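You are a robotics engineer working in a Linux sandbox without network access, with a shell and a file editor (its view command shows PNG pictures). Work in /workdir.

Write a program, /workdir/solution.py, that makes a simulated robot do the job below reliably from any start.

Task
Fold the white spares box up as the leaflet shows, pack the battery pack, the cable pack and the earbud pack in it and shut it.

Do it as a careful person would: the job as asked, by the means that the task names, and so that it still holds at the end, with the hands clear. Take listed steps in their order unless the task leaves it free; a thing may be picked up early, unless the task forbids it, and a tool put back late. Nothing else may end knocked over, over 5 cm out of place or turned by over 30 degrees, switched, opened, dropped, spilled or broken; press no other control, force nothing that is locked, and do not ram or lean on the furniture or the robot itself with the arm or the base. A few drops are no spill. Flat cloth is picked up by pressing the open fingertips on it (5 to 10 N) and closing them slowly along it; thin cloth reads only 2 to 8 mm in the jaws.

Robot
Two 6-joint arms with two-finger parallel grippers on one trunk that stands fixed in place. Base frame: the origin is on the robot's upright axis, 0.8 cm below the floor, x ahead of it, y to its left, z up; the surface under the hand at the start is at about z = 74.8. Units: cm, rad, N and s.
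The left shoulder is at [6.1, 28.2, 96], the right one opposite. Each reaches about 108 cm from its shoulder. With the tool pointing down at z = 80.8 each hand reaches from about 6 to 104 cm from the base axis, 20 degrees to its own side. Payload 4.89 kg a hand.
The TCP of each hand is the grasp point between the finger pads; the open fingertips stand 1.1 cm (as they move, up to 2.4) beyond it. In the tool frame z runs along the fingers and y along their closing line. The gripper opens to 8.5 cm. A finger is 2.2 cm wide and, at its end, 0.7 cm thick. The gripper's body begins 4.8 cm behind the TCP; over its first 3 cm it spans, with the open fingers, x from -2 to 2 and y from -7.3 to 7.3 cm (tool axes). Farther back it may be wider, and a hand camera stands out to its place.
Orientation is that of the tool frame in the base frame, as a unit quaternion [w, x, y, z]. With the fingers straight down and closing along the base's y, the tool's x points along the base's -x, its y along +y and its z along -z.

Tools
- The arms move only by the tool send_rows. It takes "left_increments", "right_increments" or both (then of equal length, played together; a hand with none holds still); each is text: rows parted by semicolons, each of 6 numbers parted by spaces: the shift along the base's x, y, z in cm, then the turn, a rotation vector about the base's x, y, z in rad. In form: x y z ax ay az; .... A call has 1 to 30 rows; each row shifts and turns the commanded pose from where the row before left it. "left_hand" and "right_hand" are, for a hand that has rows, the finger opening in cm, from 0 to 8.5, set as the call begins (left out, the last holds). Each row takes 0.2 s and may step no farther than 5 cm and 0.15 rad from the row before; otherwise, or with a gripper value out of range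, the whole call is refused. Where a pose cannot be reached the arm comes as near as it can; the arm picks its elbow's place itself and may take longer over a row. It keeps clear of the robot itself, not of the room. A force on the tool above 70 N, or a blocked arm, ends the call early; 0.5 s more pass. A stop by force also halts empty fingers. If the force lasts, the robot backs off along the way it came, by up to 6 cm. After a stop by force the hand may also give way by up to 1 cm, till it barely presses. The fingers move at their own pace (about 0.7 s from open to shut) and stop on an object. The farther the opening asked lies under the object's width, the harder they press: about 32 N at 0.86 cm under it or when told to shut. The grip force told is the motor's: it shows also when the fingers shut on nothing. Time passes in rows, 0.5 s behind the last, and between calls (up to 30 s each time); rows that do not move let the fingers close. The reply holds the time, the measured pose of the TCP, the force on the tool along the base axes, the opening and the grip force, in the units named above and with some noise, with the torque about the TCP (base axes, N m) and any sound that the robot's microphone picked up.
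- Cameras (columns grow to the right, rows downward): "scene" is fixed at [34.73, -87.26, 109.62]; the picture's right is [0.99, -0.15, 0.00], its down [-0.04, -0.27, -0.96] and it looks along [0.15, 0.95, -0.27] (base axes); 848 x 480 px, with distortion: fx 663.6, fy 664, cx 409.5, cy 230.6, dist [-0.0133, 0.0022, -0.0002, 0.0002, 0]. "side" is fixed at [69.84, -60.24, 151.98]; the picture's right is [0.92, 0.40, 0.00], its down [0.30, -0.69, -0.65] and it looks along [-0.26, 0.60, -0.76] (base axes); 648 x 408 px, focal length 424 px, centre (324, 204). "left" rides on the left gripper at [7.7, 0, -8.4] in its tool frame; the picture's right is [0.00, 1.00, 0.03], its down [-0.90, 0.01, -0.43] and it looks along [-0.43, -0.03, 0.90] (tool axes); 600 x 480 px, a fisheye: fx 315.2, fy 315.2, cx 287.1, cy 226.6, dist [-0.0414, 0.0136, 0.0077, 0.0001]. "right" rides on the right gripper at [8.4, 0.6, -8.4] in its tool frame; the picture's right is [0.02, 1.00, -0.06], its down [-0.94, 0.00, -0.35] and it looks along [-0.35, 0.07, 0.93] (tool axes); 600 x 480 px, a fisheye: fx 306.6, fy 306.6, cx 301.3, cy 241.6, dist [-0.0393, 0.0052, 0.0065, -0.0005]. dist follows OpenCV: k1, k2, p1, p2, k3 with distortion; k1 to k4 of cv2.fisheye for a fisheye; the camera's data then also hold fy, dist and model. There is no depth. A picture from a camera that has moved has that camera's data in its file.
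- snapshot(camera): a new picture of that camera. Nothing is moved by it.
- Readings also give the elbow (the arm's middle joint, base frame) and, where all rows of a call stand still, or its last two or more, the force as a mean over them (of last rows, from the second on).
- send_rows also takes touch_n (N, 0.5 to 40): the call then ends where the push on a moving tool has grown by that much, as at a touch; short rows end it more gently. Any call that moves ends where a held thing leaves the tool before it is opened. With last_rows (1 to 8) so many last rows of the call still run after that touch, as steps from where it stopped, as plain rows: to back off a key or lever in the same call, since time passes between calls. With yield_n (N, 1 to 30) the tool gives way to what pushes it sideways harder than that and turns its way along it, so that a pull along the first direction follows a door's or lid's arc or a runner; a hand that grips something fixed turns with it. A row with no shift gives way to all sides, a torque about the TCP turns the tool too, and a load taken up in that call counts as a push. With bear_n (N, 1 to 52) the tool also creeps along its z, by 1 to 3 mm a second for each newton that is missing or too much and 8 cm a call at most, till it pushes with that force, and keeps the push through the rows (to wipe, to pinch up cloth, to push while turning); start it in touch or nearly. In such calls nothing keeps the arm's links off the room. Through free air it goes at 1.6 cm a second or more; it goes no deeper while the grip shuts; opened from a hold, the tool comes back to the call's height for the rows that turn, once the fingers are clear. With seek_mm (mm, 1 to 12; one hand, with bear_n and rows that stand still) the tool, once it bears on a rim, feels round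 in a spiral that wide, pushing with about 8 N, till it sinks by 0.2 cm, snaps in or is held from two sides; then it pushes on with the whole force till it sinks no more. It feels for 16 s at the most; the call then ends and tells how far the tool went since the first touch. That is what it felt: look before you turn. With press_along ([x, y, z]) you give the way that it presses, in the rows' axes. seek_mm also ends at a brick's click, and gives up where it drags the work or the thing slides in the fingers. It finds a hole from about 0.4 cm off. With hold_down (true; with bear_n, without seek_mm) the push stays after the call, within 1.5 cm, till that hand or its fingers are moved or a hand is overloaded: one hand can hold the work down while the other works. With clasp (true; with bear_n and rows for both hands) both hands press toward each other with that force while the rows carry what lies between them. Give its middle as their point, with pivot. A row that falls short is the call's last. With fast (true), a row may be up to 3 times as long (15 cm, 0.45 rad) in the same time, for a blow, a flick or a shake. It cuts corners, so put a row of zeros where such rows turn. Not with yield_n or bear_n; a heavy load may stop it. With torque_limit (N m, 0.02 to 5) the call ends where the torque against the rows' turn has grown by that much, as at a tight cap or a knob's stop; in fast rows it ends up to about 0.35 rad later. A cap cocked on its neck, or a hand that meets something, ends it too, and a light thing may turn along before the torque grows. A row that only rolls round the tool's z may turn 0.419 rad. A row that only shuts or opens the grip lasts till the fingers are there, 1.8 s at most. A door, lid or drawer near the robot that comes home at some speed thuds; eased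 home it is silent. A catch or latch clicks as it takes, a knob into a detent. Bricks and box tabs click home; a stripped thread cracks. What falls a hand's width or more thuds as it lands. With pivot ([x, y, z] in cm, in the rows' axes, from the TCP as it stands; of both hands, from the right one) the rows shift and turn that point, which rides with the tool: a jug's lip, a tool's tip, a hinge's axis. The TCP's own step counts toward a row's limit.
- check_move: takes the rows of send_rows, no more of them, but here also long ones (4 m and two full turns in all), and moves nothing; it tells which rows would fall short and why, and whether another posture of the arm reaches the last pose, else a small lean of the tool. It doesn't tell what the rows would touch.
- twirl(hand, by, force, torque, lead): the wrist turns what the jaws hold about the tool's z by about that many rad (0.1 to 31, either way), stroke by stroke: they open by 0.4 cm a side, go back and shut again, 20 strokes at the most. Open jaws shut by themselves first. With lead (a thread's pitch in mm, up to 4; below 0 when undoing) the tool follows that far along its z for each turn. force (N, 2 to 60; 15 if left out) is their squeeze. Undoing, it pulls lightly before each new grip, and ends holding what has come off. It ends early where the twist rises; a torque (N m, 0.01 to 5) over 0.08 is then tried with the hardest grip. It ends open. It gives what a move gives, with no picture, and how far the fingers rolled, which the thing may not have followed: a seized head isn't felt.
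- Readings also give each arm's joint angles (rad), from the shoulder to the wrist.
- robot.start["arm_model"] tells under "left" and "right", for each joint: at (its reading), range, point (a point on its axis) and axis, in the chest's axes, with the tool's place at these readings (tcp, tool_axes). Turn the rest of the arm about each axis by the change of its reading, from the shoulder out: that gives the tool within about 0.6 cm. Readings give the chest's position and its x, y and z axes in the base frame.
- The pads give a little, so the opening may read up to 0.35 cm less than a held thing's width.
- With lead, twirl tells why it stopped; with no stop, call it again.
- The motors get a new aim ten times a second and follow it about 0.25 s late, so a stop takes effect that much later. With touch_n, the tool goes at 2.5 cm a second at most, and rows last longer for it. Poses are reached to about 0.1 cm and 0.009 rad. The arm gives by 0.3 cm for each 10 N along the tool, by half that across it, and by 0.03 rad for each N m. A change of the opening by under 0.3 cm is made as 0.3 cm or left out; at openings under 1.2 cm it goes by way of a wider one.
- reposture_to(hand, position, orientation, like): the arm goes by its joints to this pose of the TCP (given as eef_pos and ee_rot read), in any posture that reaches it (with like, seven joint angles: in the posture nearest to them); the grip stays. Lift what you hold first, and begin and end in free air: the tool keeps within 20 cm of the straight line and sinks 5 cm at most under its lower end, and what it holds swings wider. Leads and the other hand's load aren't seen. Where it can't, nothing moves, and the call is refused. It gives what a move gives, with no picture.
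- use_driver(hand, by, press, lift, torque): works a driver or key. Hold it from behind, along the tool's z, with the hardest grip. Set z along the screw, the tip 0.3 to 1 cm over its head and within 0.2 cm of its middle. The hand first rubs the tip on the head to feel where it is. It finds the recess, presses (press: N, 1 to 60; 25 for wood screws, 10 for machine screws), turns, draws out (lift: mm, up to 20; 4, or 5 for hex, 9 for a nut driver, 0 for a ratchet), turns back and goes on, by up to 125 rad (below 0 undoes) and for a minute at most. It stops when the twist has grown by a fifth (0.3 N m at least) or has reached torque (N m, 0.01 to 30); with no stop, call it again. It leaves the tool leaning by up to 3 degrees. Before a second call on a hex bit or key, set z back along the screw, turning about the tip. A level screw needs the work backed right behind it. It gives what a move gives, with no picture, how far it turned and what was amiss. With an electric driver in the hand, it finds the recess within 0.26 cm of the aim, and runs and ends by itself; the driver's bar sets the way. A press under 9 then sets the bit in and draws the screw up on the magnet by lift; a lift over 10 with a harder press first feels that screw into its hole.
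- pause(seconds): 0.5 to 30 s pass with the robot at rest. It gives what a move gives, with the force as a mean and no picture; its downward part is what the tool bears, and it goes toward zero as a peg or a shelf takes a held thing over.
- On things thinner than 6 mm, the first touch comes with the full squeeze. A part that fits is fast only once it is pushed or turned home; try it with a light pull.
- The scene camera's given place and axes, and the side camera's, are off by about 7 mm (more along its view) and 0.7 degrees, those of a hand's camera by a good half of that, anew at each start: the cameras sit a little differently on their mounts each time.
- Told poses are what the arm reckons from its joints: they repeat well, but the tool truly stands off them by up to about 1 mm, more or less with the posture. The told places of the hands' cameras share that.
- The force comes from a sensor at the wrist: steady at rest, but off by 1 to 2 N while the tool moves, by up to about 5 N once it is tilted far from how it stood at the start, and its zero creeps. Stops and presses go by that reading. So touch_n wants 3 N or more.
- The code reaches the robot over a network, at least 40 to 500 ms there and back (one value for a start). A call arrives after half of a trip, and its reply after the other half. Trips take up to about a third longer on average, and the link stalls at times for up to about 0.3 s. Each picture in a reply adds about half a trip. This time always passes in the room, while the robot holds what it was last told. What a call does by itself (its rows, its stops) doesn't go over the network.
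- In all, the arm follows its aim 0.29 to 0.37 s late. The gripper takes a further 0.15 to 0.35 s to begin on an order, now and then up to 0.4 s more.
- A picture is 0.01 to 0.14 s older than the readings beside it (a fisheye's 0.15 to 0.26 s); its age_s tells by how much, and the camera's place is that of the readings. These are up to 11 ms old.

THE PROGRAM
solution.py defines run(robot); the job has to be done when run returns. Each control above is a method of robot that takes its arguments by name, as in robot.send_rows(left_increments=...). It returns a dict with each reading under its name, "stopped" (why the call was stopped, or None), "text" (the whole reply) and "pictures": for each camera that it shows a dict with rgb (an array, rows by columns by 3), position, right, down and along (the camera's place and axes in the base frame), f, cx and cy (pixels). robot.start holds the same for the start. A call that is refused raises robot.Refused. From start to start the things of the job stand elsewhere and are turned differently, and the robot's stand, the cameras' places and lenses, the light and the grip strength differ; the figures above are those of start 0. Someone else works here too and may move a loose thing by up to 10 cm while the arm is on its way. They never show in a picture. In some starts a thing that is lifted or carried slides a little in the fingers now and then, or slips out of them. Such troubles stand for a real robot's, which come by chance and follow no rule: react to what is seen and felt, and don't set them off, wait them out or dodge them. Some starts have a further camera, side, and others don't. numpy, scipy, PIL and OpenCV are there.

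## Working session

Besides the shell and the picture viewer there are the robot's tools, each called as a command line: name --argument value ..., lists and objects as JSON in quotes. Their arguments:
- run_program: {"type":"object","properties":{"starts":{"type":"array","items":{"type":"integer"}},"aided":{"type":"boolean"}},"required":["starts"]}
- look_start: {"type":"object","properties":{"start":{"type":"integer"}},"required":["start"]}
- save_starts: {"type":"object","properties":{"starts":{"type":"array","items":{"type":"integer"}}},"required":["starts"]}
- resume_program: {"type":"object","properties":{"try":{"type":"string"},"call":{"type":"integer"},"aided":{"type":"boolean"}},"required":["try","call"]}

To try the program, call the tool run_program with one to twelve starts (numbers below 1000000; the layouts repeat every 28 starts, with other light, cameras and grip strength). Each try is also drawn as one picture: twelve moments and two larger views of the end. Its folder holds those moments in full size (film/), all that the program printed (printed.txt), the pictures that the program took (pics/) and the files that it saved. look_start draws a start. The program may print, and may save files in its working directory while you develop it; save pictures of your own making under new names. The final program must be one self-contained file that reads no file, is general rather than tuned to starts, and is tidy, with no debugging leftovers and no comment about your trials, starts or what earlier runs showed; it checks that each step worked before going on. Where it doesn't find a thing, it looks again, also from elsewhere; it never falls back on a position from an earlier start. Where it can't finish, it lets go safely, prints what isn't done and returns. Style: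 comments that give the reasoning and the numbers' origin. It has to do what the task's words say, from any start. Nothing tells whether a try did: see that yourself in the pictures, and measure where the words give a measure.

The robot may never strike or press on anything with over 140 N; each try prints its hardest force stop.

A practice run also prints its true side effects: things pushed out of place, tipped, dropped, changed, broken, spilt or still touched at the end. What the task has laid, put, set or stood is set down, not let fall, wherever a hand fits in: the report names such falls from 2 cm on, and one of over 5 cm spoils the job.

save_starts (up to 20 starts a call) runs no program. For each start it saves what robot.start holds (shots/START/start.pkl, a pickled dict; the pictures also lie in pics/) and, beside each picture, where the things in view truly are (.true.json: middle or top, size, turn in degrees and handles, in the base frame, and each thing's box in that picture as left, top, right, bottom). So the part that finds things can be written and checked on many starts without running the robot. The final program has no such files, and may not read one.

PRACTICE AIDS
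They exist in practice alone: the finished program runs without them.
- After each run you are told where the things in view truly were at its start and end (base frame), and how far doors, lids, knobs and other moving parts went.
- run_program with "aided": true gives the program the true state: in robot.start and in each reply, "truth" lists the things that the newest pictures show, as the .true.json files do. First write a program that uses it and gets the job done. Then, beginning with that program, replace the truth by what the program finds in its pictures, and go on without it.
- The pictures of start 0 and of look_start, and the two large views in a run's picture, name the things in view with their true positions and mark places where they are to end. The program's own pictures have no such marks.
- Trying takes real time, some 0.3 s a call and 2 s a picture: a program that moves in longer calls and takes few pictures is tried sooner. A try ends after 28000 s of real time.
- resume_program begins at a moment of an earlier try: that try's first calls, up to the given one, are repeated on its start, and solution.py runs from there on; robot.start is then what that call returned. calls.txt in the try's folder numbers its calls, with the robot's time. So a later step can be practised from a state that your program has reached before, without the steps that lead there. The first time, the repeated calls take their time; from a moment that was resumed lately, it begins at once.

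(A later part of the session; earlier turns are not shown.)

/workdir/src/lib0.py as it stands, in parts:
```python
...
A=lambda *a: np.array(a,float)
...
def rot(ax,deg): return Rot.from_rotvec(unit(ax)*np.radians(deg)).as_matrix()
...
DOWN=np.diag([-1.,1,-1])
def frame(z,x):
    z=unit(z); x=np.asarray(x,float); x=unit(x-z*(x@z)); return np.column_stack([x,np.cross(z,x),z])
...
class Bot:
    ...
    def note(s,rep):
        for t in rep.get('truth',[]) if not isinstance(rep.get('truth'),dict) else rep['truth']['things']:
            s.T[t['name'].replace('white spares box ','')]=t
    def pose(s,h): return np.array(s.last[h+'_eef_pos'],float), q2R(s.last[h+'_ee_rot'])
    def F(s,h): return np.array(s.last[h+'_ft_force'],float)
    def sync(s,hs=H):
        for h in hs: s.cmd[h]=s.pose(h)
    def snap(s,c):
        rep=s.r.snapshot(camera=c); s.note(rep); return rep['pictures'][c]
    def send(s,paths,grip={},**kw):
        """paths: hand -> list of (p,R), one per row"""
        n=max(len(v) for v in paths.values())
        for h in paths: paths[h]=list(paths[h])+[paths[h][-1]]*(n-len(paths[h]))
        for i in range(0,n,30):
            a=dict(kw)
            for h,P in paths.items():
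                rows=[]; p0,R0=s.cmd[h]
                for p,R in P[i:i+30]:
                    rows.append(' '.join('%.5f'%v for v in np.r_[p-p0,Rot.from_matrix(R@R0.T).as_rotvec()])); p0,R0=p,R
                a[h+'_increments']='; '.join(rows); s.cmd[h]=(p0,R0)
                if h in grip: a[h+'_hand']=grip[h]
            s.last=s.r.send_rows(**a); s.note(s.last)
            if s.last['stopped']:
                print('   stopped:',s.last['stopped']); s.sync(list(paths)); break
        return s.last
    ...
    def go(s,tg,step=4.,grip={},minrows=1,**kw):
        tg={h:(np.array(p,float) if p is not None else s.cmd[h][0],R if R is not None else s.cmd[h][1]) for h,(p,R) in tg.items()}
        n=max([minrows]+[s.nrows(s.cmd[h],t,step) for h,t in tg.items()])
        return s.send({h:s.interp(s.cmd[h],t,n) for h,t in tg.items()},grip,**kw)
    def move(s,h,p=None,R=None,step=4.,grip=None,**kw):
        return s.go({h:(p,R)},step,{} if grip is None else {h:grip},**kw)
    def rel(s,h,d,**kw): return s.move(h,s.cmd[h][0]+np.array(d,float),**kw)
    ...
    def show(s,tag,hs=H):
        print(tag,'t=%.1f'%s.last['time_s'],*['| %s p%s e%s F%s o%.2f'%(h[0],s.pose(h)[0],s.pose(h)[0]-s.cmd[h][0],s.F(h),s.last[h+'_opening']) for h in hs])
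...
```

View /workdir/v/a.png

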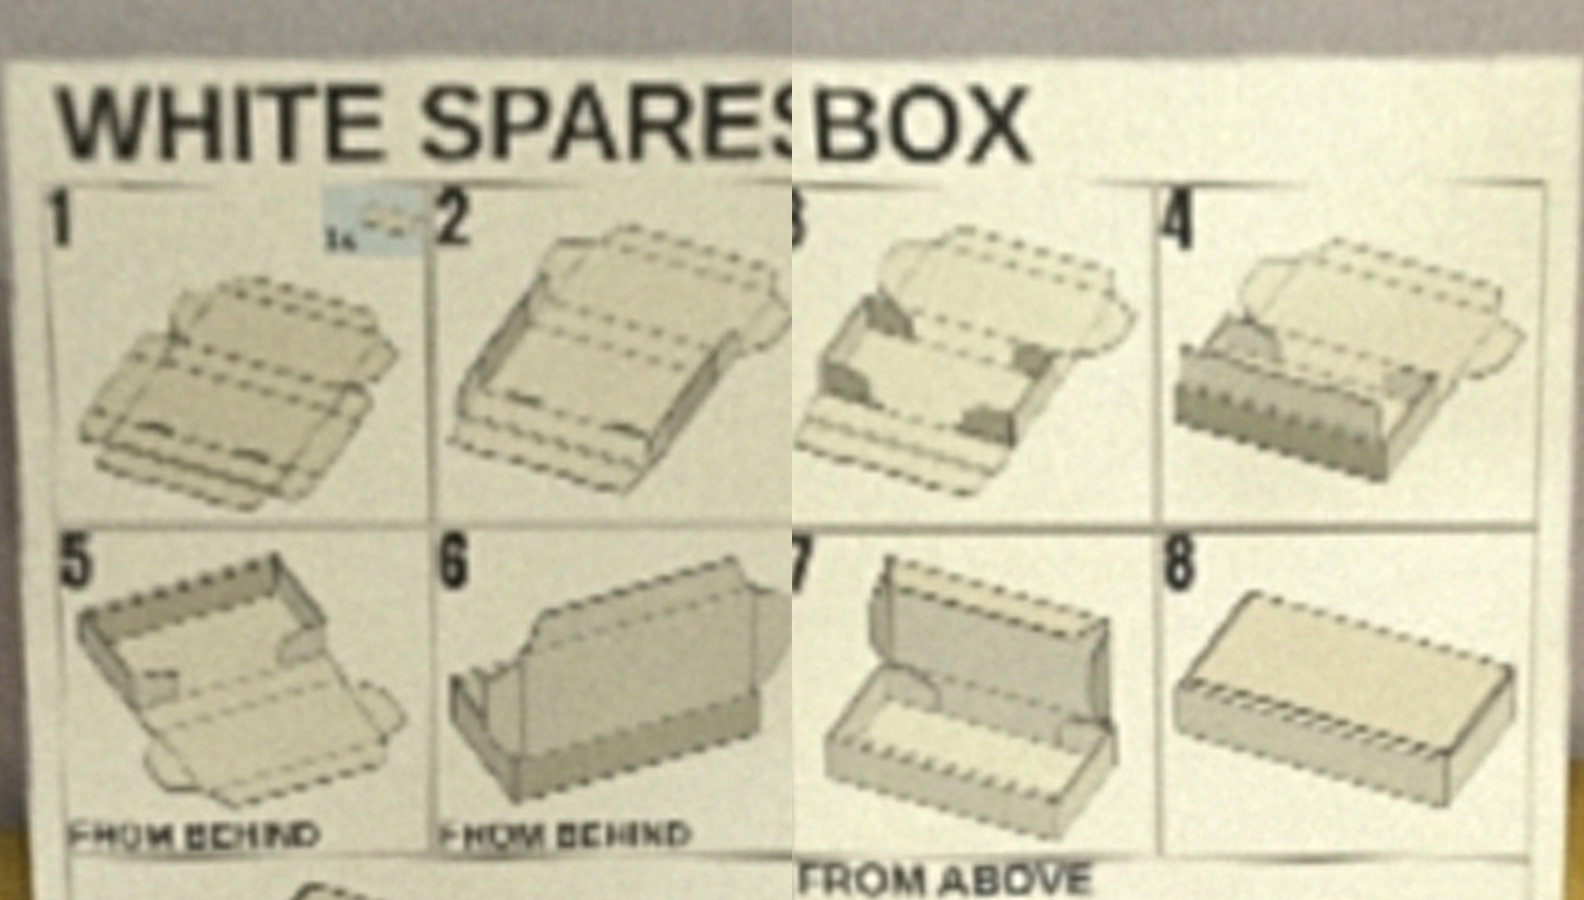

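View /workdir/v/b.png

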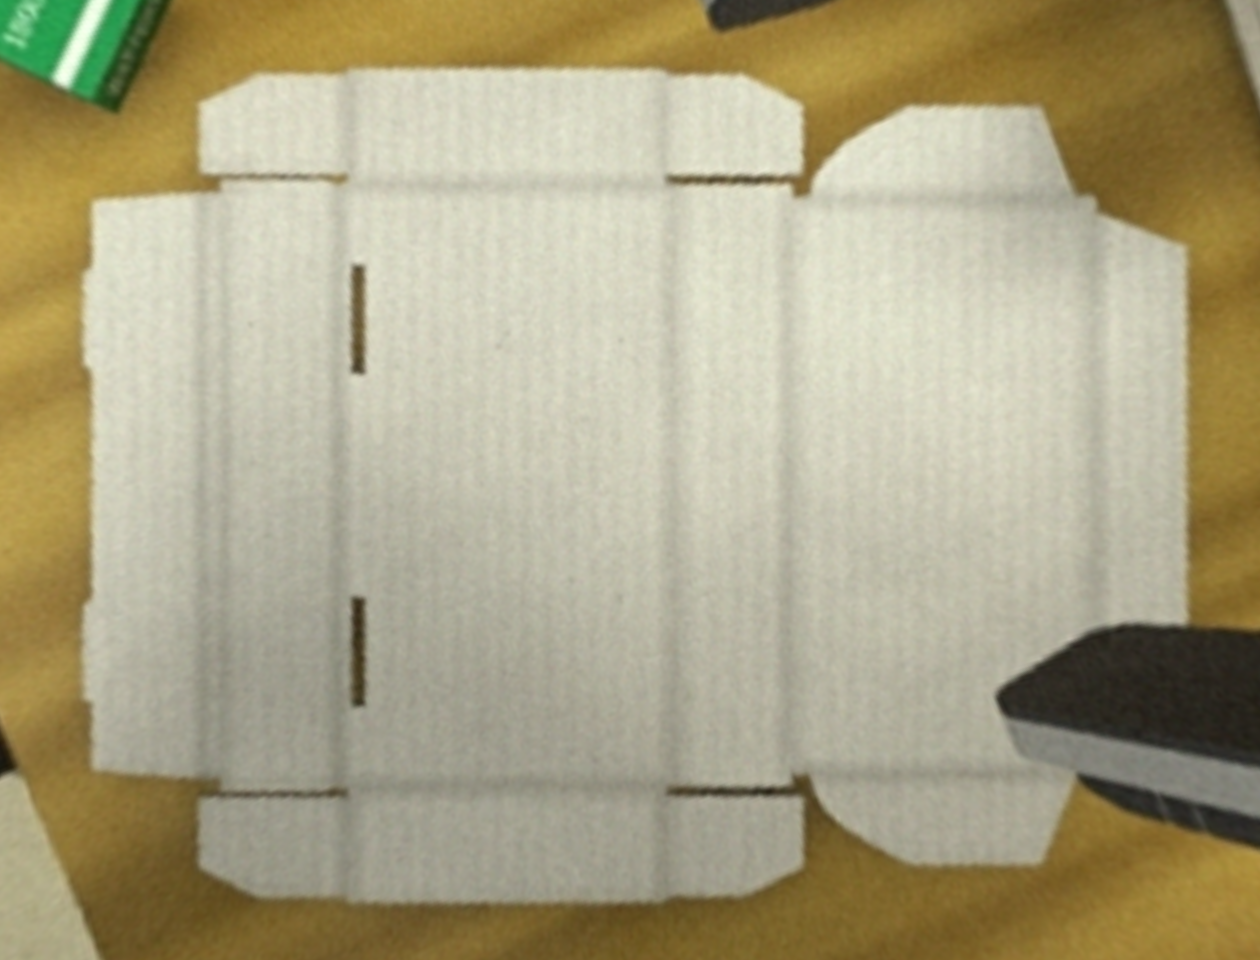

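View /workdir/runs/003_start2/film.png

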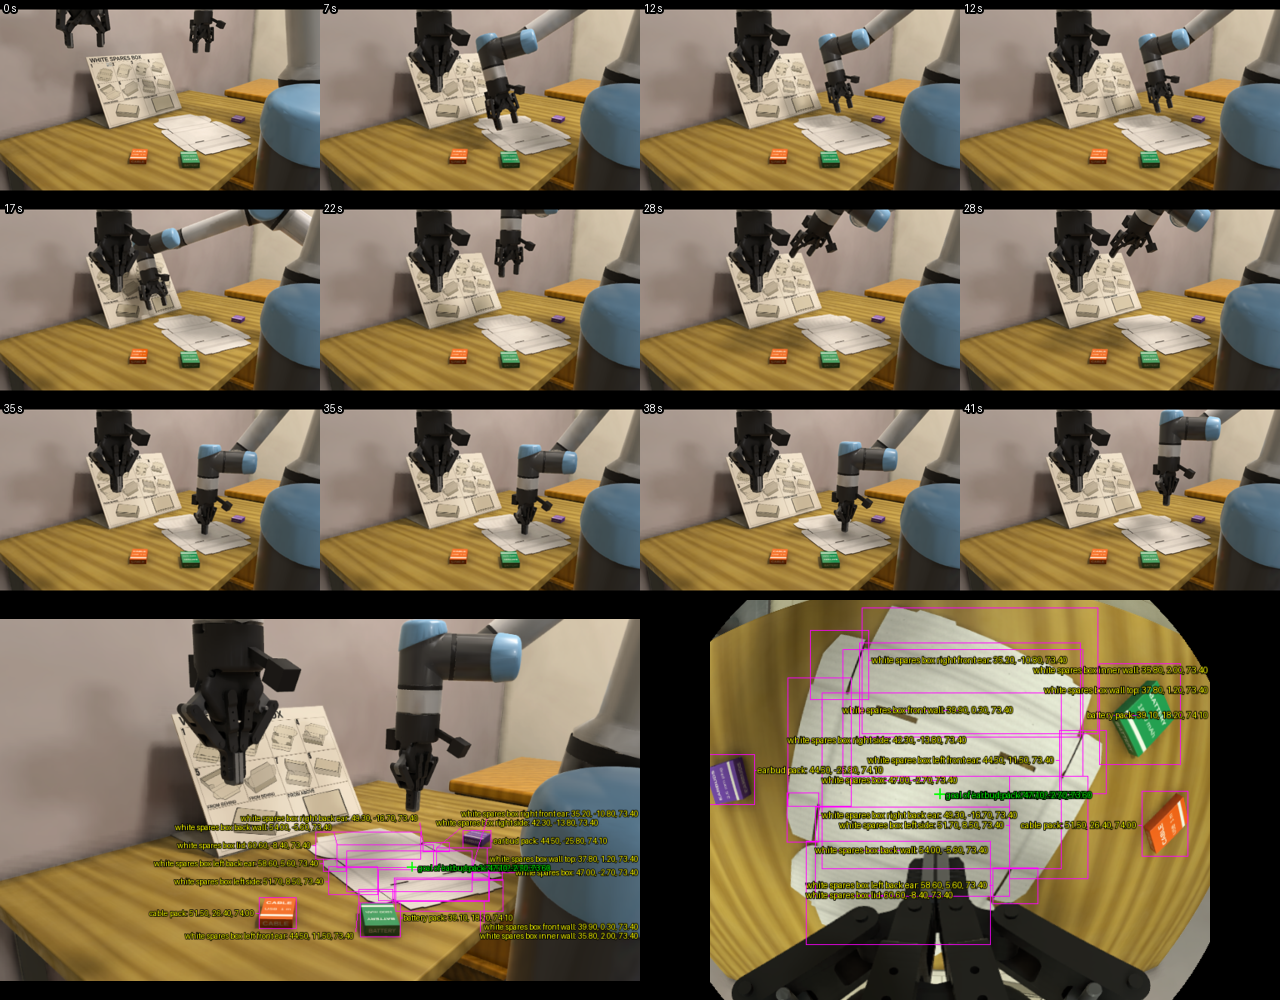

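```bash
cd /workdir && cat >> src/lib0.py <<'E'
    def ang(s):
        b=s.T['white spares box']
        return 'box %s %s %s '%(b['centre'],b['yaw'],b['tilt'])+' '.join('%s=%.0f'%(''.join(w[0] for w in k.split()),v['now']) for k,v in s.T.items() if 'now' in v and abs(v['now'])>0.5)
TIP=2.38
def boxframe(b):
    box=b.T['white spares box']; c=np.array(box['centre']); return c,rot(Z,box['yaw'])
E
sed -i "s/print('   stopped:',s.last\['stopped'\])/print('   stopped:',s.last['stopped'][:90])/" src/lib0.py
cat > src/e2.py <<'E'
def run(robot):
    b=Bot(robot)
    c,Rb=boxframe(b); W=lambda *p:c+Rb@A(*p); ex,ey=Rb[:,0],Rb[:,1]
    RL=frame(-Z*np.cos(.4)+ex*np.sin(.4),-ex); RR=frame(-Z,ex)
    b.go({'left':(W(-4,0,10),RL),'right':(W(16.2,0,10),RR)},grip={'left':0,'right':0})
    b.snap('right'); b.snap('side'); print([t['name'][17:] for t in robot.pause(seconds=.5)['truth']])
    b.go({'left':(W(-4,0,1.5)-RL[:,2]*TIP,RL),'right':(W(16.2,0,3.2),RR)})
    b.rel('left',(0,0,-2),step=.2,touch_n=4); b.show('L')
    b.move('left',minrows=5,bear_n=15,hold_down=True,press_along=[0,0,-1]); b.show('Lhold'); print(b.last['text'].split('chest axes')[1])
    b.rel('right',(0,0,-2),step=.2,touch_n=4); b.show('R')
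    b.rel('right',(0,0,.06)); b.show('R')
    b.rel('right',-ex*2,step=.2,touch_n=3); b.show('Redge'); print(b.ang())
    r=3.92; th=0
    for t2 in (5,10,20,30,40,50,60):
        b.sync(['right'])
        d=-ex*r*(np.cos(np.radians(th))-np.cos(np.radians(t2)))+Z*r*(np.sin(np.radians(t2))-np.sin(np.radians(th)))*(1 if t2<45 else 0)
        if th==0: b.move('right',minrows=4,bear_n=5,press_along=list(-ex)); b.sync(['right'])
        b.rel('right',d,step=.15,bear_n=5,press_along=list(-ex)); th=t2
        b.show('arc%d'%t2,['right']); print('  ',Rb.T@(b.pose('right')[0]-c),b.ang())
    b.snap('side'); b.snap('right')
    b.sync(['right'])
    for x in (11.4,10.9,10.4,9.5,8.5):
        b.move('right',W(x,0,TIP+2.5),step=.5); b.show('push',['right']); print(b.ang())
        b.move('right',W(15,0,TIP+2.5),step=1); print('   back',b.ang())
    b.note(robot.pause(seconds=10)); print('   10s',b.ang())
    b.note(robot.pause(seconds=30)); print('   40s',b.ang())
    b.snap('side'); b.snap('right')
E
cat src/lib0.py src/e2.py > solution.py
```

```text
(no output)
```

run_program --starts '[8]' --aided true

```text
start 8: the program ran to its end; ended at 90 s after 34 calls; force stops 0; side effects: order box is still touched; picture: runs/004_start8/film.png
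truly, at the start (base frame, cm): white spares box middle [48.1, 2.2, 74.9], turned -105.0 degrees; battery pack middle [80.2, 19.4, 75.5], turned -43.0 degrees; white spares box inside top [48.2, 2.2, 75.0], turned -105.0 degrees; cable pack middle [56.7, 26.1, 75.6], turned 73.0 degrees; earbud pack middle [53.9, -19.9, 75.6], turned 104.0 degrees; white spares box right lid wing middle [59.5, -12.5, 74.9], turned to 0.0 degrees (shut 90.0, open 0.0); white spares box right back ear middle [52.1, -11.4, 74.9], turned to 0.0 degrees (shut 90.0, open 0.0); white spares box right side middle [44.8, -9.5, 74.9], turned to 0.0 degrees (shut 90.0, open 0.0); white spares box lid middle [62.3, -1.7, 74.9], turned to -0.0 degrees (shut 90.0, open 0.0); white spares box lid flap middle [68.7, -3.5, 74.9], turned to 0.0 degrees (shut 90.0, open 0.0); white spares box back wall middle [55.4, 0.2, 74.9], turned to -0.0 degrees (shut 90.0, open 0.0); white spares box right front ear middle [37.4, -7.4, 74.9], turned to 0.0 degrees (shut 90.0, open 0.0); white spares box left back ear middle [58.5, 11.9, 74.9], turned to 0.0 degrees (shut 90.0, open 0.0); white spares box left side middle [51.3, 13.9, 74.9], turned to 0.0 degrees (shut 90.0, open 0.0); white spares box left lid wing middle [65.4, 8.9, 74.9], turned to 0.0 degrees (shut 90.0, open 0.0); white spares box front wall middle [40.7, 4.3, 74.9], turned to -0.0 degrees (shut 90.0, open 0.0)
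truly, at the end (base frame, cm): white spares box middle [48.1, 2.2, 74.9], turned -105.0 degrees; battery pack middle [80.2, 19.4, 75.5], turned -43.0 degrees; white spares box inside top [48.3, 2.2, 75.0], turned -105.0 degrees; cable pack middle [56.7, 26.1, 75.6], turned 73.0 degrees; earbud pack middle [53.9, -19.9, 75.6], turned 104.0 degrees; white spares box right side middle [44.9, -9.5, 74.9], turned to 1.0 degrees (shut 90.0, open 0.0); white spares box left side middle [51.4, 13.9, 74.9], turned to 0.0 degrees (shut 90.0, open 0.0); white spares box right back ear middle [52.2, -11.4, 74.9], turned to 0.0 degrees (shut 90.0, open 0.0); white spares box front wall middle [40.8, 4.2, 74.9], turned to 0.0 degrees (shut 90.0, open 0.0); white spares box back wall middle [55.5, 0.2, 74.9], turned to 0.0 degrees (shut 90.0, open 0.0); white spares box right front ear middle [37.4, -7.4, 74.9], turned to 0.0 degrees (shut 90.0, open 0.0); white spares box left back ear middle [58.6, 11.9, 74.9], turned to 0.0 degrees (shut 90.0, open 0.0); white spares box left front ear middle [43.9, 15.9, 74.9], turned to 0.0 degrees (shut 90.0, open 0.0); white spares box wall top middle [38.6, 4.9, 74.9], turned to -0.0 degrees (shut 90.0, open 0.0); white spares box inner wall middle [36.4, 5.5, 74.9], turned to -0.0 degrees (shut 90.0, open 0.0); white spares box lid middle [62.3, -1.7, 74.9], turned to -0.0 degrees (shut 90.0, open 0.0)
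truly, parts that move: white spares box right lid wing turns from 90 (shut) to 0 (open) degrees: 0 at the start, 0 to 0 on the way, -0 at the end; white spares box right back ear turns from 90 (shut) to 0 (open) degrees: 0 at the start, 0 to 0 on the way, 0 at the end; white spares box right side turns from 90 (shut) to 0 (open) degrees: 0 at the start, 0 to 3.9 on the way, 1 at the end; white spares box lid turns from 90 (shut) to 0 (open) degrees: -0 at the start, -0 to -0 on the way, -0 at the end; white spares box lid flap turns from 90 (shut) to 0 (open) degrees: 0 at the start, 0 to 0 on the way, 0 at the end; white spares box back wall turns from 90 (shut) to 0 (open) degrees: -0 at the start, -0 to -0 on the way, 0 at the end; white spares box right front ear turns from 90 (shut) to 0 (open) degrees: 0 at the start, 0 to 0 on the way, 0 at the end; white spares box left back ear turns from 90 (shut) to 0 (open) degrees: 0 at the start, 0 to 0 on the way, 0 at the end
ged by as much as was asked; the 
R t=11.6 | l p[49.32  6.97 77.66] e[ 0.01  0.   -0.04] F[-1.5  0.4 13.9] o0.00 | r p[ 43.88 -13.45  77.15] e[0. 0. 0.] F[-0.2  0.1  0.2] o0.00
R t=12.5 | l p[49.32  6.97 77.66] e[ 0.01  0.   -0.04] F[-1.9  0.2 14.5] o0.00 | r p[ 43.88 -13.45  77.16] e[ 0.    0.   -0.05] F[0.1 0.2 0.3] o0.00
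   stopped: stopped in row 8 (right hand): the force on the tool changed by as much as was asked; the 
Redge t=14.7 | l p[49.33  6.99 77.66] e[ 0.02  0.02 -0.04] F[-1.5  0.8 14. ] o0.00 | r p[ 44.14 -12.32  77.23] e[0. 0. 0.] F[ 0.  -0.4  0.2] o0.00
box [48.1, 2.2, 74.9] -105.0 0 
arc5 t=17.5 | r p[ 44.21 -12.29  77.49] e[-0.01 -0.03 -0.1 ] F[-0.6 -4.4 -1. ] o0.00
   [15.   -0.01  2.59] box [48.1, 2.3, 74.9] -105.0 0 rs=4
arc10 t=18.8 | r p[ 44.2  -12.13  77.85] e[-0.02  0.12  0.02] F[-0.1 -0.2 -0.2] o0.00
   [14.85 -0.06  2.95] box [48.1, 2.3, 74.9] -105.0 0 rs=1
arc20 t=20.5 | r p[ 44.38 -11.41  78.54] e[0.13 0.55 0.03] F[-0.3 -0.4 -0.3] o0.00
   [14.11 -0.07  3.64] box [48.1, 2.3, 74.9] -105.0 0 rs=1
arc30 t=22.2 | r p[ 44.63 -10.55  79.1 ] e[ 0.18  0.58 -0.06] F[-0.1  0.   0.2] o0.00
   [13.21 -0.05  4.2 ] box [48.1, 2.3, 74.9] -105.0 0 rs=1
arc40 t=23.9 | r p[44.87 -9.53 79.7 ] e[0.14 0.64 0.04] F[-0.3 -0.4  0.1] o0.00
   [12.17 -0.08  4.8 ] box [48.1, 2.3, 74.9] -105.0 0 rs=1
arc50 t=25.4 | r p[45.15 -8.66 79.68] e[ 0.15  0.4  -0.02] F[-0.2 -0.5  0.1] o0.00
   [11.25 -0.04  4.78] box [48.1, 2.3, 74.9] -105.0 0 rs=1
arc60 t=26.9 | r p[45.37 -7.6  79.66] e[ 0.08  0.52 -0.02] F[ 0.1 -0.6  0. ] o0.00
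   [10.17 -0.1   4.76] box [48.1, 2.3, 74.9] -105.0 0 rs=1
push t=28.3 | r p[45.17 -8.77 79.8 ] e[0.02 0.04 0.02] F[-0.1  0.5  0. ] o0.00
box [48.1, 2.3, 74.9] -105.0 0 rs=1
   back box [48.1, 2.3, 74.9] -105.0 0 rs=1
push t=32.3 | r p[45.32 -8.36 79.78] e[ 0.04 -0.03  0.  ] F[-0.2 -0.4  0. ] o0.00
box [48.1, 2.3, 74.9] -105.0 0 rs=1
   back box [48.1, 2.2, 74.9] -105.0 0 rs=1
push t=36.7 | r p[45.48 -7.9  79.78] e[ 0.07 -0.05  0.  ] F[ 0.1 -0.1  0.2] o0.00
box [48.1, 2.2, 74.9] -105.0 0 rs=1
   back box [48.1, 2.2, 74.9] -105.0 0 rs=1
push t=41.5 | r p[45.69 -7.06 79.82] e[ 0.05 -0.08  0.04] F[-0.1 -0.3  0.4] o0.00
box [48.1, 2.2, 74.9] -105.0 0 rs=1
   back box [48.1, 2.2, 74.9] -105.0 0 rs=1
push t=46.9 | r p[45.94 -6.13 79.8 ] e[ 0.04 -0.12  0.02] F[-0.2 -0.4  0.1] o0.00
box [48.1, 2.2, 74.9] -105.0 0 rs=1
   back box [48.1, 2.2, 74.9] -105.0 0 rs=1
   10s box [48.1, 2.2, 74.9] -105.0 0 rs=1
   40s box [48.1, 2.2, 74.9] -105.0 0 rs=1
```

```bash
cd /workdir; cat $(ls -d runs/* | tail -1)/printed.txt | cut -c1-260
```

```text
['', '', 'inside', '', '', 'right side', 'left side', 'front wall', 'right back ear', 'back wall', 'right front ear', 'wall top', 'left back ear', 'left front ear', 'inner wall', 'lid']
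   stopped: stopped in row 7 (left hand): the force on the tool changed by as much as was asked; the c
L t=7.8 | l p[49.31  6.97 77.7 ] e[0. 0. 0.] F[ 1.5 -0.3  1.7] o0.00 | r p[ 43.87 -13.48  78.14] e[-0.04 -0.03  0.04] F[-0.1 -0.1  0.4] o0.00
Lhold t=9.5 | l p[49.31  6.97 77.66] e[ 0.    0.   -0.04] F[-1.9  0.4 14.4] o0.00 | r p[ 43.85 -13.48  78.15] e[-0.06 -0.03  0.05] F[-0.1  0.   0.1] o0.00
: [[1.0, 0.0, 0.0003], [0.0, 1.0, 0.0], [-0.0003, 0.0, 1.0]]
   stopped: stopped in row 8 (right hand): the force on the tool changed by as much as was asked; the 
R t=11.6 | l p[49.32  6.97 77.66] e[ 0.01  0.   -0.04] F[-1.5  0.4 13.9] o0.00 | r p[ 43.88 -13.45  77.15] e[0. 0. 0.] F[-0.2  0.1  0.2] o0.00
R t=12.5 | l p[49.32  6.97 77.66] e[ 0.01  0.   -0.04] F[-1.9  0.2 14.5] o0.00 | r p[ 43.88 -13.45  77.16] e[ 0.    0.   -0.05] F[0.1 0.2 0.3] o0.00
   stopped: stopped in row 8 (right hand): the force on the tool changed by as much as was asked; the 
Redge t=14.7 | l p[49.33  6.99 77.66] e[ 0.02  0.02 -0.04] F[-1.5  0.8 14. ] o0.00 | r p[ 44.14 -12.32  77.23] e[0. 0. 0.] F[ 0.  -0.4  0.2] o0.00
box [48.1, 2.2, 74.9] -105.0 0 
arc5 t=17.5 | r p[ 44.21 -12.29  77.49] e[-0.01 -0.03 -0.1 ] F[-0.6 -4.4 -1. ] o0.00
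   [15.   -0.01  2.59] box [48.1, 2.3, 74.9] -105.0 0 rs=4
arc10 t=18.8 | r p[ 44.2  -12.13  77.85] e[-0.02  0.12  0.02] F[-0.1 -0.2 -0.2] o0.00
   [14.85 -0.06  2.95] box [48.1, 2.3, 74.9] -105.0 0 rs=1
arc20 t=20.5 | r p[ 44.38 -11.41  78.54] e[0.13 0.55 0.03] F[-0.3 -0.4 -0.3] o0.00
   [14.11 -0.07  3.64] box [48.1, 2.3, 74.9] -105.0 0 rs=1
arc30 t=22.2 | r p[ 44.63 -10.55  79.1 ] e[ 0.18  0.58 -0.06] F[-0.1  0.   0.2] o0.00
   [13.21 -0.05  4.2 ] box [48.1, 2.3, 74.9] -105.0 0 rs=1
arc40 t=23.9 | r p[44.87 -9.53 79.7 ] e[0.14 0.64 0.04] F[-0.3 -0.4  0.1] o0.00
   [12.17 -0.08  4.8 ] box [48.1, 2.3, 74.9] -105.0 0 rs=1
arc50 t=25.4 | r p[45.15 -8.66 79.68] e[ 0.15  0.4  -0.02] F[-0.2 -0.5  0.1] o0.00
   [11.25 -0.04  4.78] box [48.1, 2.3, 74.9] -105.0 0 rs=1
arc60 t=26.9 | r p[45.37 -7.6  79.66] e[ 0.08  0.52 -0.02] F[ 0.1 -0.6  0. ] o0.00
   [10.17 -0.1   4.76] box [48.1, 2.3, 74.9] -105.0 0 rs=1
push t=28.3 | r p[45.17 -8.77 79.8 ] e[0.02 0.04 0.02] F[-0.1  0.5  0. ] o0.00
box [48.1, 2.3, 74.9] -105.0 0 rs=1
   back box [48.1, 2.3, 74.9] -105.0 0 rs=1
push t=32.3 | r p[45.32 -8.36 79.78] e[ 0.04 -0.03  0.  ] F[-0.2 -0.4  0. ] o0.00
box [48.1, 2.3, 74.9] -105.0 0 rs=1
   back box [48.1, 2.2, 74.9] -105.0 0 rs=1
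push t=36.7 | r p[45.48 -7.9  79.78] e[ 0.07 -0.05  0.  ] F[ 0.1 -0.1  0.2] o0.00
box [48.1, 2.2, 74.9] -105.0 0 rs=1
   back box [48.1, 2.2, 74.9] -105.0 0 rs=1
push t=41.5 | r p[45.69 -7.06 79.82] e[ 0.05 -0.08  0.04] F[-0.1 -0.3  0.4] o0.00
box [48.1, 2.2, 74.9] -105.0 0 rs=1
   back box [48.1, 2.2, 74.9] -105.0 0 rs=1
push t=46.9 | r p[45.94 -6.13 79.8 ] e[ 0.04 -0.12  0.02] F[-0.2 -0.4  0.1] o0.00
box [48.1, 2.2, 74.9] -105.0 0 rs=1
   back box [48.1, 2.2, 74.9] -105.0 0 rs=1
   10s box [48.1, 2.2, 74.9] -105.0 0 rs=1
   40s box [48.1, 2.2, 74.9] -105.0 0 rs=1
```

```bash
cd /workdir && sed -i "s/print('   stopped:',s.last\['stopped'\]\[:90\]); /(('as was asked' in s.last['stopped']) or print('   stopped:',s.last['stopped'][:200])); /" src/lib0.py && cat > src/e3.py <<'E'
def run(robot):
    b=Bot(robot)
    c,Rb=boxframe(b); W=lambda *p:c+Rb@A(*p); ex,ey=Rb[:,0],Rb[:,1]
    def st(tag,h): print(tag,Rb.T@(b.pose(h)[0]-c),'F',Rb.T@b.F(h),b.ang()[4:])
    for hold,h,s in (('left','right',1),('right','left',-1)):
        e=ex*s
        RL=frame(-Z*np.cos(.4)+e*np.sin(.4),-e)
        if s==1: RR=frame(-Z,e); g=0; x0=16.2
        else: RR=frame(-Z*np.cos(.1)-e*np.sin(.1),-ey); g=6; x0=12
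        b.go({hold:(W(-5*s,0,10),RL),h:(W(x0*s,0,10),RR)},grip={hold:0,h:g})
        b.snap(h)
        b.go({hold:(W(-5*s,0,1.5)-RL[:,2]*TIP,RL),h:(W(x0*s,0,3.2),RR)})
        b.rel(hold,(0,0,-2),step=.2,touch_n=4)
        b.move(hold,minrows=5,bear_n=25,hold_down=True,press_along=[0,0,-1])
        b.rel(h,(0,0,-3),step=.2,touch_n=4); st('table',h)
        b.rel(h,-e*2+Z*.03,step=.2,touch_n=5); st('edge',h)
        r=3.92; p0=b.cmd[h][0]
        P=[(p0,RR)]*3+[(p0-e*r*(1-np.cos(t))+Z*r*np.sin(t),RR) for t in np.radians(np.arange(2,31,2))]
        b.send({h:P},bear_n=10,press_along=list(-e*np.cos(.25)-Z*np.sin(.25)*0)); st('arc',h); print(b.last['text'].split('chest axes')[1][60:])
        b.last=robot.pause(seconds=1); b.note(b.last); st('pause',h)
        b.snap(h)
        b.sync([h])
        b.rel(h,-e*1.0,step=.3); st('in',h)
        for x in ((11.9,11.4,10.9,10.4,9.5,8.5) if s==1 else ()):
            b.move(h,W(x,0,TIP+2.),step=.5); st('push',h)
            b.move(h,W(15,0,TIP+2.),step=1); st('  back',h)
        b.note(robot.pause(seconds=20)); print('   20s',b.ang())
        b.sync()
        b.go({k:(b.cmd[k][0]+Z*10,None) for k in H})
E
cat src/lib0.py src/e3.py > solution.py
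```

```text
(no output)
```

run_program --starts '[8]' --aided true

```text
start 8: the program ran to its end; ended at 107 s after 38 calls; force stops 0; side effects: none; picture: runs/005_start8/film.png
truly, at the start (base frame, cm): white spares box middle [48.1, 2.2, 74.9], turned -105.0 degrees; battery pack middle [80.2, 19.4, 75.5], turned -43.0 degrees; white spares box inside top [48.2, 2.2, 75.0], turned -105.0 degrees; cable pack middle [56.7, 26.1, 75.6], turned 73.0 degrees; earbud pack middle [53.9, -19.9, 75.6], turned 104.0 degrees; white spares box right lid wing middle [59.5, -12.5, 74.9], turned to 0.0 degrees (shut 90.0, open 0.0); white spares box right back ear middle [52.1, -11.4, 74.9], turned to 0.0 degrees (shut 90.0, open 0.0); white spares box right side middle [44.8, -9.5, 74.9], turned to 0.0 degrees (shut 90.0, open 0.0); white spares box lid middle [62.3, -1.7, 74.9], turned to -0.0 degrees (shut 90.0, open 0.0); white spares box lid flap middle [68.7, -3.5, 74.9], turned to 0.0 degrees (shut 90.0, open 0.0); white spares box back wall middle [55.4, 0.2, 74.9], turned to -0.0 degrees (shut 90.0, open 0.0); white spares box right front ear middle [37.4, -7.4, 74.9], turned to 0.0 degrees (shut 90.0, open 0.0); white spares box left back ear middle [58.5, 11.9, 74.9], turned to 0.0 degrees (shut 90.0, open 0.0); white spares box left side middle [51.3, 13.9, 74.9], turned to 0.0 degrees (shut 90.0, open 0.0); white spares box left lid wing middle [65.4, 8.9, 74.9], turned to 0.0 degrees (shut 90.0, open 0.0); white spares box front wall middle [40.7, 4.3, 74.9], turned to -0.0 degrees (shut 90.0, open 0.0)
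truly, at the end (base frame, cm): white spares box middle [48.2, 2.2, 74.9], turned -105.0 degrees; battery pack middle [80.2, 19.4, 75.5], turned -43.0 degrees; white spares box inside top [48.4, 2.2, 75.0], turned -105.0 degrees; cable pack middle [56.7, 26.1, 75.6], turned 73.0 degrees; earbud pack middle [53.9, -19.9, 75.6], turned 104.0 degrees; white spares box right side middle [45.0, -9.5, 74.9], turned to 0.9 degrees (shut 90.0, open 0.0); white spares box left side middle [51.5, 13.9, 75.1], turned to 7.9 degrees (shut 90.0, open 0.0); white spares box front wall middle [40.9, 4.2, 74.9], turned to 0.0 degrees (shut 90.0, open 0.0); white spares box right front ear middle [37.6, -7.4, 74.9], turned to -0.0 degrees (shut 90.0, open 0.0); white spares box right back ear middle [52.3, -11.4, 74.9], turned to 0.0 degrees (shut 90.0, open 0.0); white spares box back wall middle [55.6, 0.2, 74.9], turned to -0.0 degrees (shut 90.0, open 0.0); white spares box left front ear middle [44.0, 15.9, 75.1], turned to 0.0 degrees (shut 90.0, open 0.0); white spares box left back ear middle [58.7, 11.8, 75.1], turned to 0.0 degrees (shut 90.0, open 0.0); white spares box wall top middle [38.7, 4.9, 74.9], turned to -0.0 degrees (shut 90.0, open 0.0); white spares box inner wall middle [36.5, 5.4, 74.9], turned to -0.0 degrees (shut 90.0, open 0.0); white spares box right lid wing middle [59.7, -12.5, 74.9], turned to 0.0 degrees (shut 90.0, open 0.0)
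truly, parts that move: white spares box right lid wing turns from 90 (shut) to 0 (open) degrees: 0 at the start, 0 to 0 on the way, 0 at the end; white spares box right back ear turns from 90 (shut) to 0 (open) degrees: 0 at the start, 0 to 0 on the way, 0 at the end; white spares box right side turns from 90 (shut) to 0 (open) degrees: 0 at the start, 0 to 0.9 on the way, 0.9 at the end; white spares box lid turns from 90 (shut) to 0 (open) degrees: -0 at the start, -0 to -0 on the way, -0 at the end; white spares box lid flap turns from 90 (shut) to 0 (open) degrees: 0 at the start, 0 to 0 on the way, 0 at the end; white spares box back wall turns from 90 (shut) to 0 (open) degrees: -0 at the start, -0 to -0 on the way, -0 at the end; white spares box right front ear turns from 90 (shut) to 0 (open) degrees: 0 at the start, 0 to 0 on the way, -0 at the end; white spares box left back ear turns from 90 (shut) to 0 (open) degrees: 0 at the start, 0 to 0 on the way, 0 at the end
table [16.23 -0.12  2.28] F [0.17 0.15 0.1 ] [48.1, 2.2, 74.9] -105.0 0 
edge [16.05 -0.09  2.25] F [-0.1  -0.03  0.  ] [48.1, 2.2, 74.9] -105.0 0 
arc [11.86 -0.09  4.2 ] F [0.41 0.42 0.  ] [48.1, 2.3, 74.9] -105.0 0 rs=1

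pause [11.85 -0.07  4.21] F [0.24 0.27 0.  ] [48.1, 2.3, 74.9] -105.0 0 rs=1
in [10.9  -0.08  4.16] F [ 0.37 -0.21  0.1 ] [48.1, 2.3, 74.9] -105.0 0 rs=1
push [11.89 -0.02  4.44] F [-0.51 -0.03  0.2 ] [48.1, 2.3, 74.9] -105.0 0 rs=1
  back [15.03 -0.02  4.37] F [ 0.03 -0.1   0.5 ] [48.1, 2.3, 74.9] -105.0 0 rs=1
push [11.44  0.05  4.42] F [ 0.42 -0.41  0.3 ] [48.1, 2.3, 74.9] -105.0 0 rs=1
  back [15.02  0.03  4.38] F [ 0.12 -0.07  0.  ] [48.2, 2.3, 74.9] -105.0 0 rs=1
push [10.94  0.02  4.4 ] F [0.07 0.12 0.7 ] [48.2, 2.3, 74.9] -105.0 0 rs=1
  back [15.06  0.05  4.42] F [-0.29 -0.08  0.3 ] [48.2, 2.3, 74.9] -105.0 0 rs=1
push [10.47  0.11  4.39] F [ 0.39 -0.31 -0.1 ] [48.2, 2.3, 74.9] -105.0 0 rs=1
  back [15.1   0.03  4.37] F [-0.24  0.14 -0.2 ] [48.2, 2.3, 74.9] -105.0 0 rs=1
push [9.63 0.07 4.42] F [0.1  0.03 0.2 ] [48.2, 2.3, 74.9] -105.0 0 rs=1
  back [15.16  0.04  4.35] F [-0.27  0.24  0.2 ] [48.2, 2.3, 74.9] -105.0 0 rs=1
push [8.62 0.08 4.36] F [ 0.12 -0.07  0.  ] [48.2, 2.3, 74.9] -105.0 0 rs=1
  back [15.16  0.11  4.38] F [-0.2   0.36  0.2 ] [48.2, 2.3, 74.9] -105.0 0 rs=1
   20s box [48.2, 2.2, 74.9] -105.0 0 rs=1
table [-11.92  -0.11   2.13] F [-0.08  0.7   0.1 ] [48.2, 2.3, 74.9] -105.0 0 rs=1
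edge [-11.25  -0.09   2.15] F [-2.35  1.44  0.5 ] [48.2, 2.3, 74.9] -105.0 0 rs=1
arc [-10.4   -0.1    4.08] F [-0.09  1.11 -0.2 ] [48.2, 2.2, 74.9] -105.0 0 rs=1 ls=8

pause [-10.45  -0.07   4.08] F [-0.19  1.09 -0.2 ] [48.2, 2.2, 74.9] -105.0 0 rs=1 ls=8
in [-9.5  -0.08  4.06] F [-0.66  0.55  0.3 ] [48.2, 2.2, 74.9] -105.0 0 rs=1 ls=8
   20s box [48.3, 2.3, 74.9] -105.0 0 rs=1 ls=8
```

```bash
cd /workdir && cat > src/e3.py <<'E'
def run(robot):
    b=Bot(robot)
    c,Rb=boxframe(b); W=lambda *p:c+Rb@A(*p); ex,ey=Rb[:,0],Rb[:,1]
    def st(tag,h): print(tag,Rb.T@(b.pose(h)[0]-c),'F',np.round(Rb.T@b.F(h),1),b.ang().split(']')[1][8:])
    for hold,h,s in (('left','right',1),):
        e=ex*s
        RL=frame(-Z*np.cos(.5)+e*np.sin(.5),-e)
        RR=frame(-Z*np.cos(.1)-e*np.sin(.1),-ey); g=6; x0=12
        b.go({hold:(W(-7*s,0,10),RL),h:(W(x0*s,0,10),RR)},grip={hold:0,h:g})
        b.snap(h)
        b.go({hold:(W(-7*s,0,1.5)-RL[:,2]*TIP,RL),h:(W(x0*s,0,3.2),RR)})
        b.rel(hold,(0,0,-2),step=.2,touch_n=4)
        b.move(hold,minrows=5,bear_n=25,hold_down=True,press_along=[0,0,-1])
        b.rel(h,(0,0,-3),step=.2,touch_n=4); st('table',h)
        b.rel(h,Z*.08,minrows=2)
        b.rel(h,-e*2,step=.2,touch_n=5); st('edge',h)
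        r=3.92; 
        b.move(h,minrows=3,bear_n=8,hold_down=True,press_along=list(-e)); st('bear',h)
        for a0 in range(0,50,10):
            b.sync([h]); p0=b.cmd[h][0]; t0=np.radians(a0); tm=t0+.09
            P=[(p0-e*r*(np.cos(t0)-np.cos(t))+Z*r*(np.sin(t)-np.sin(t0)),RR) for t in np.radians(np.arange(a0+2,a0+11,2))]
            b.send({h:P},bear_n=8,hold_down=True,press_along=list(-e*np.cos(tm)-Z*np.sin(tm))); st('arc',h)
        b.sync([h])
        b.rel(h,-e*1.0,step=.3); st('in',h)
        b.rel(h,-Z*1.0,step=.3); st('dn',h)
        b.snap(h)
        p=b.cmd[h][0]
        for x in (0,.5,1,1.5,2,3,4):
            b.move(h,p-e*x,step=.5); st('push',h)
            b.move(h,p+e*2.3,step=1); st('  back',h)
            if x==1.5: b.note(robot.pause(seconds=20)); print('   20s',b.ang())
        b.note(robot.pause(seconds=20)); print('   20s',b.ang())
        b.move(h,p-e*4,step=.5); st('push',h); b.last=robot.pause(seconds=20);st('push',h)
        b.move(h,p+e*2.3,step=1); st('  back',h)
        b.sync()
        b.go({k:(b.cmd[k][0]+Z*10,None) for k in H})
E
cat src/lib0.py src/e3.py > solution.py
```

```text
(no output)
```

run_program --starts '[8]' --aided true

```text
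start 8: the program ran to its end; ended at 122 s after 37 calls; force stops 0; side effects: none; picture: runs/006_start8/film.png
truly, at the start (base frame, cm): white spares box middle [48.1, 2.2, 74.9], turned -105.0 degrees; battery pack middle [80.2, 19.4, 75.5], turned -43.0 degrees; white spares box inside top [48.2, 2.2, 75.0], turned -105.0 degrees; cable pack middle [56.7, 26.1, 75.6], turned 73.0 degrees; earbud pack middle [53.9, -19.9, 75.6], turned 104.0 degrees; white spares box right lid wing middle [59.5, -12.5, 74.9], turned to 0.0 degrees (shut 90.0, open 0.0); white spares box right back ear middle [52.1, -11.4, 74.9], turned to 0.0 degrees (shut 90.0, open 0.0); white spares box right side middle [44.8, -9.5, 74.9], turned to 0.0 degrees (shut 90.0, open 0.0); white spares box lid middle [62.3, -1.7, 74.9], turned to -0.0 degrees (shut 90.0, open 0.0); white spares box lid flap middle [68.7, -3.5, 74.9], turned to 0.0 degrees (shut 90.0, open 0.0); white spares box back wall middle [55.4, 0.2, 74.9], turned to -0.0 degrees (shut 90.0, open 0.0); white spares box right front ear middle [37.4, -7.4, 74.9], turned to 0.0 degrees (shut 90.0, open 0.0); white spares box left back ear middle [58.5, 11.9, 74.9], turned to 0.0 degrees (shut 90.0, open 0.0); white spares box left side middle [51.3, 13.9, 74.9], turned to 0.0 degrees (shut 90.0, open 0.0); white spares box left lid wing middle [65.4, 8.9, 74.9], turned to 0.0 degrees (shut 90.0, open 0.0); white spares box front wall middle [40.7, 4.3, 74.9], turned to -0.0 degrees (shut 90.0, open 0.0)
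truly, at the end (base frame, cm): white spares box middle [48.2, 2.3, 74.9], turned -106.0 degrees; battery pack middle [80.2, 19.4, 75.5], turned -43.0 degrees; white spares box inside top [48.3, 2.2, 75.0], turned -106.0 degrees; cable pack middle [56.7, 26.1, 75.6], turned 73.0 degrees; earbud pack middle [53.9, -19.9, 75.6], turned 104.0 degrees; white spares box left side middle [51.4, 13.9, 74.9], turned to 0.0 degrees (shut 90.0, open 0.0); white spares box right side middle [44.9, -9.4, 74.9], turned to 0.0 degrees (shut 90.0, open 0.0); white spares box left front ear middle [44.0, 16.0, 74.9], turned to 0.0 degrees (shut 90.0, open 0.0); white spares box left back ear middle [58.7, 11.9, 74.9], turned to 0.0 degrees (shut 90.0, open 0.0); white spares box right back ear middle [52.2, -11.4, 74.9], turned to 0.0 degrees (shut 90.0, open 0.0); white spares box right front ear middle [37.5, -7.3, 74.9], turned to 0.0 degrees (shut 90.0, open 0.0); white spares box front wall middle [40.8, 4.3, 74.9], turned to 0.0 degrees (shut 90.0, open 0.0); white spares box back wall middle [55.5, 0.2, 74.9], turned to -0.0 degrees (shut 90.0, open 0.0); white spares box wall top middle [38.6, 4.9, 74.9], turned to -0.0 degrees (shut 90.0, open 0.0); white spares box inner wall middle [36.5, 5.5, 74.9], turned to -0.0 degrees (shut 90.0, open 0.0); white spares box left lid wing middle [65.6, 8.9, 74.9], turned to 0.0 degrees (shut 90.0, open 0.0)
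truly, parts that move: white spares box right lid wing turns from 90 (shut) to 0 (open) degrees: 0 at the start, 0 to 0 on the way, -0 at the end; white spares box right back ear turns from 90 (shut) to 0 (open) degrees: 0 at the start, 0 to 0 on the way, 0 at the end; white spares box right side turns from 90 (shut) to 0 (open) degrees: 0 at the start, 0 to 0 on the way, 0 at the end; white spares box lid turns from 90 (shut) to 0 (open) degrees: -0 at the start, -0 to -0 on the way, -0 at the end; white spares box lid flap turns from 90 (shut) to 0 (open) degrees: 0 at the start, 0 to 0 on the way, 0 at the end; white spares box back wall turns from 90 (shut) to 0 (open) degrees: -0 at the start, -0 to -0 on the way, -0 at the end; white spares box right front ear turns from 90 (shut) to 0 (open) degrees: 0 at the start, 0 to 0 on the way, 0 at the end; white spares box left back ear turns from 90 (shut) to 0 (open) degrees: 0 at the start, 0 to 0 on the way, 0 at the end
table [12.06 -0.08  2.08] F [-0.   0.8  0.1] 0 
edge [10.81 -0.02  2.3 ] F [-0.7  1.3  2.2] 0 
bear [10.42 -0.05  2.31] F [3.1 1.2 4.6] 0 
arc [ 9.68 -0.01  2.82] F [ 0.2  0.6 -0.5] 0 
arc [ 8.6  -0.05  3.21] F [ 0.2  0.8 -0.4] 0 
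arc [ 7.42 -0.05  3.43] F [-0.1  0.7 -0.4] 0 
arc [ 6.22 -0.02  3.47] F [ 0.5  0.6 -0.3] 0 
arc [ 5.01 -0.03  3.19] F [0.2 0.4 0.1] 0 
in [ 3.96 -0.06  3.16] F [-0.   0.9 -0.3] 0 
dn [ 3.91 -0.07  2.3 ] F [ 0.3 -0.1  5.8] 0 
push [ 3.91 -0.07  2.3 ] F [ 0.5 -0.4  5.8] 0 
  back [ 6.27 -0.08  2.16] F [-1.1  0.4  1.5] 0 
push [ 3.58 -0.06  2.31] F [3.  0.9 4.2] 0 
  back [ 6.28 -0.09  2.18] F [-1.1  0.6  1.3] 0 
push [ 3.02 -0.05  2.35] F [2.7 0.6 3.9] 0 
  back [ 6.23 -0.13  2.19] F [-1.3  0.7  1.6] 0 
push [ 2.51 -0.12  2.32] F [2.9 0.  4.1] 0 
  back [ 6.25 -0.14  2.16] F [-1.4  0.1  1.3] 0 
   20s box [48.2, 2.2, 74.9] -106.0 0 
push [ 2.06 -0.14  2.32] F [2.7 0.6 4. ] 0 
  back [ 6.27 -0.19  2.15] F [-1.2  0.3  1.6] 0 
push [ 0.99 -0.16  2.33] F [2.8 0.3 4.5] 0 
  back [ 6.21 -0.22  2.14] F [-1.2  0.1  2. ] 0 
push [-0.05 -0.17  2.32] F [2.6 1.  4.3] 0 
  back [ 6.17 -0.18  2.15] F [-1.3  0.9  2. ] 0 
   20s box [48.2, 2.2, 74.9] -106.0 0 
push [-0.09 -0.06  2.36] F [2.8 0.7 3.8] 0 
push [-0.11 -0.05  2.35] F [1.9 0.6 3.9] 0 
  back [ 6.11 -0.08  2.17] F [-1.3 -0.   1.7] 0
```

```bash
cd /workdir && cat > src/e3.py <<'E'
def run(robot):
    b=Bot(robot)
    c,Rb=boxframe(b); W=lambda *p:c+Rb@A(*p); ex,ey=Rb[:,0],Rb[:,1]
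    def st(tag,h): print(tag,(Rb.T@(b.pose(h)[0]-c))[::2],np.round(Rb.T@b.F(h),1)[::2],b.T[h+' side']['now'])
    for hold,h,s in (('left','right',1),('right','left',-1)):
        e=ex*s
        RL=frame(-Z*np.cos(.5)+e*np.sin(.5),-e)
        RR=frame(-Z,e if s==1 else -ey); g=0; x0=16; w=1.1 if s==1 else .75
        b.go({hold:(W(-7*s,0,10),RL),h:(W(x0*s,0,10),RR)},grip={hold:0,h:g})
        b.snap(h)
        b.go({hold:(W(-7*s,0,1.5)-RL[:,2]*TIP,RL),h:(W(12*s,0,3.2),RR)})
        b.rel(hold,(0,0,-2),step=.2,touch_n=4)
        b.move(hold,minrows=5,bear_n=25,hold_down=True,press_along=[0,0,-1])
        if s==1:
            b.rel(h,(0,0,-3),step=.2,touch_n=4); st('card',h)
            for f in (3,10,20): b.move(h,minrows=6,bear_n=f); st('card',h); b.sync([h])
        b.rel(h,Z*.5); b.move(h,W(x0*s,0,3))
        b.rel(h,(0,0,-3),step=.2,touch_n=4); st('table',h)
        for f in ((20,10,3) if s==1 else (3,)): b.move(h,minrows=6,bear_n=f); st('table',h); b.sync([h])
        zt=b.cmd[h][0][2]+.03
        r=3.92
        for k,d in enumerate((.05,.1,.15,.2,.3)):
            p=W(s*(14.07+w+.3),0,0); p[2]=zt
            b.move(h,p+Z*.5);b.move(h,p,minrows=3)
            b.move(h,minrows=6,bear_n=3,press_along=list(-e)); st('bear',h); b.sync([h]); p0=b.cmd[h][0]
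            P=[(p0-e*r+(r-d-max(0,t-.6))*(e*np.cos(t)+Z*np.sin(t)),RR) for t in np.radians(np.arange(0,56,5))]
            b.send({h:P}); st('arc',h)
            if b.T[h+' side']['now']>40: break
        else: continue
        for x in (1.3,.8,.15,-.6,-1.5,-2.5):
            b.move(h,W(s*(10.15+w+x),0,TIP+1.8),step=.5); st('push',h)
            b.move(h,W(s*(14.5+w),0,TIP+.8),step=1); print('     back',b.T[h+' side']['now'])
            b.move(h,W(s*(14.5+w),0,TIP+.1),step=1)
            if x==.15: b.note(robot.pause(seconds=20)); print('   20s',b.T[h+' side']['now'])
        b.note(robot.pause(seconds=20)); print('   20s',b.T[h+' side']['now'])
        b.sync()
        b.go({k:(b.cmd[k][0]+Z*10,None) for k in H})
    b.sync()
    b.go({k:(b.cmd[k][0]+Z*10,None) for k in H})
    b.go({'left':(A(50,15,100),frame(-Y,Z)),'right':(A(50,-15,100),DOWN)},grip={'left':3,'right':8.5})
    b.go({'left':(A(45,2,100),None),'right':(A(50,-1,100),rot(Y,0)@DOWN)}); b.snap('right'); b.snap('left')
E
cat src/lib0.py src/e3.py > solution.py
```

```text
(no output)
```

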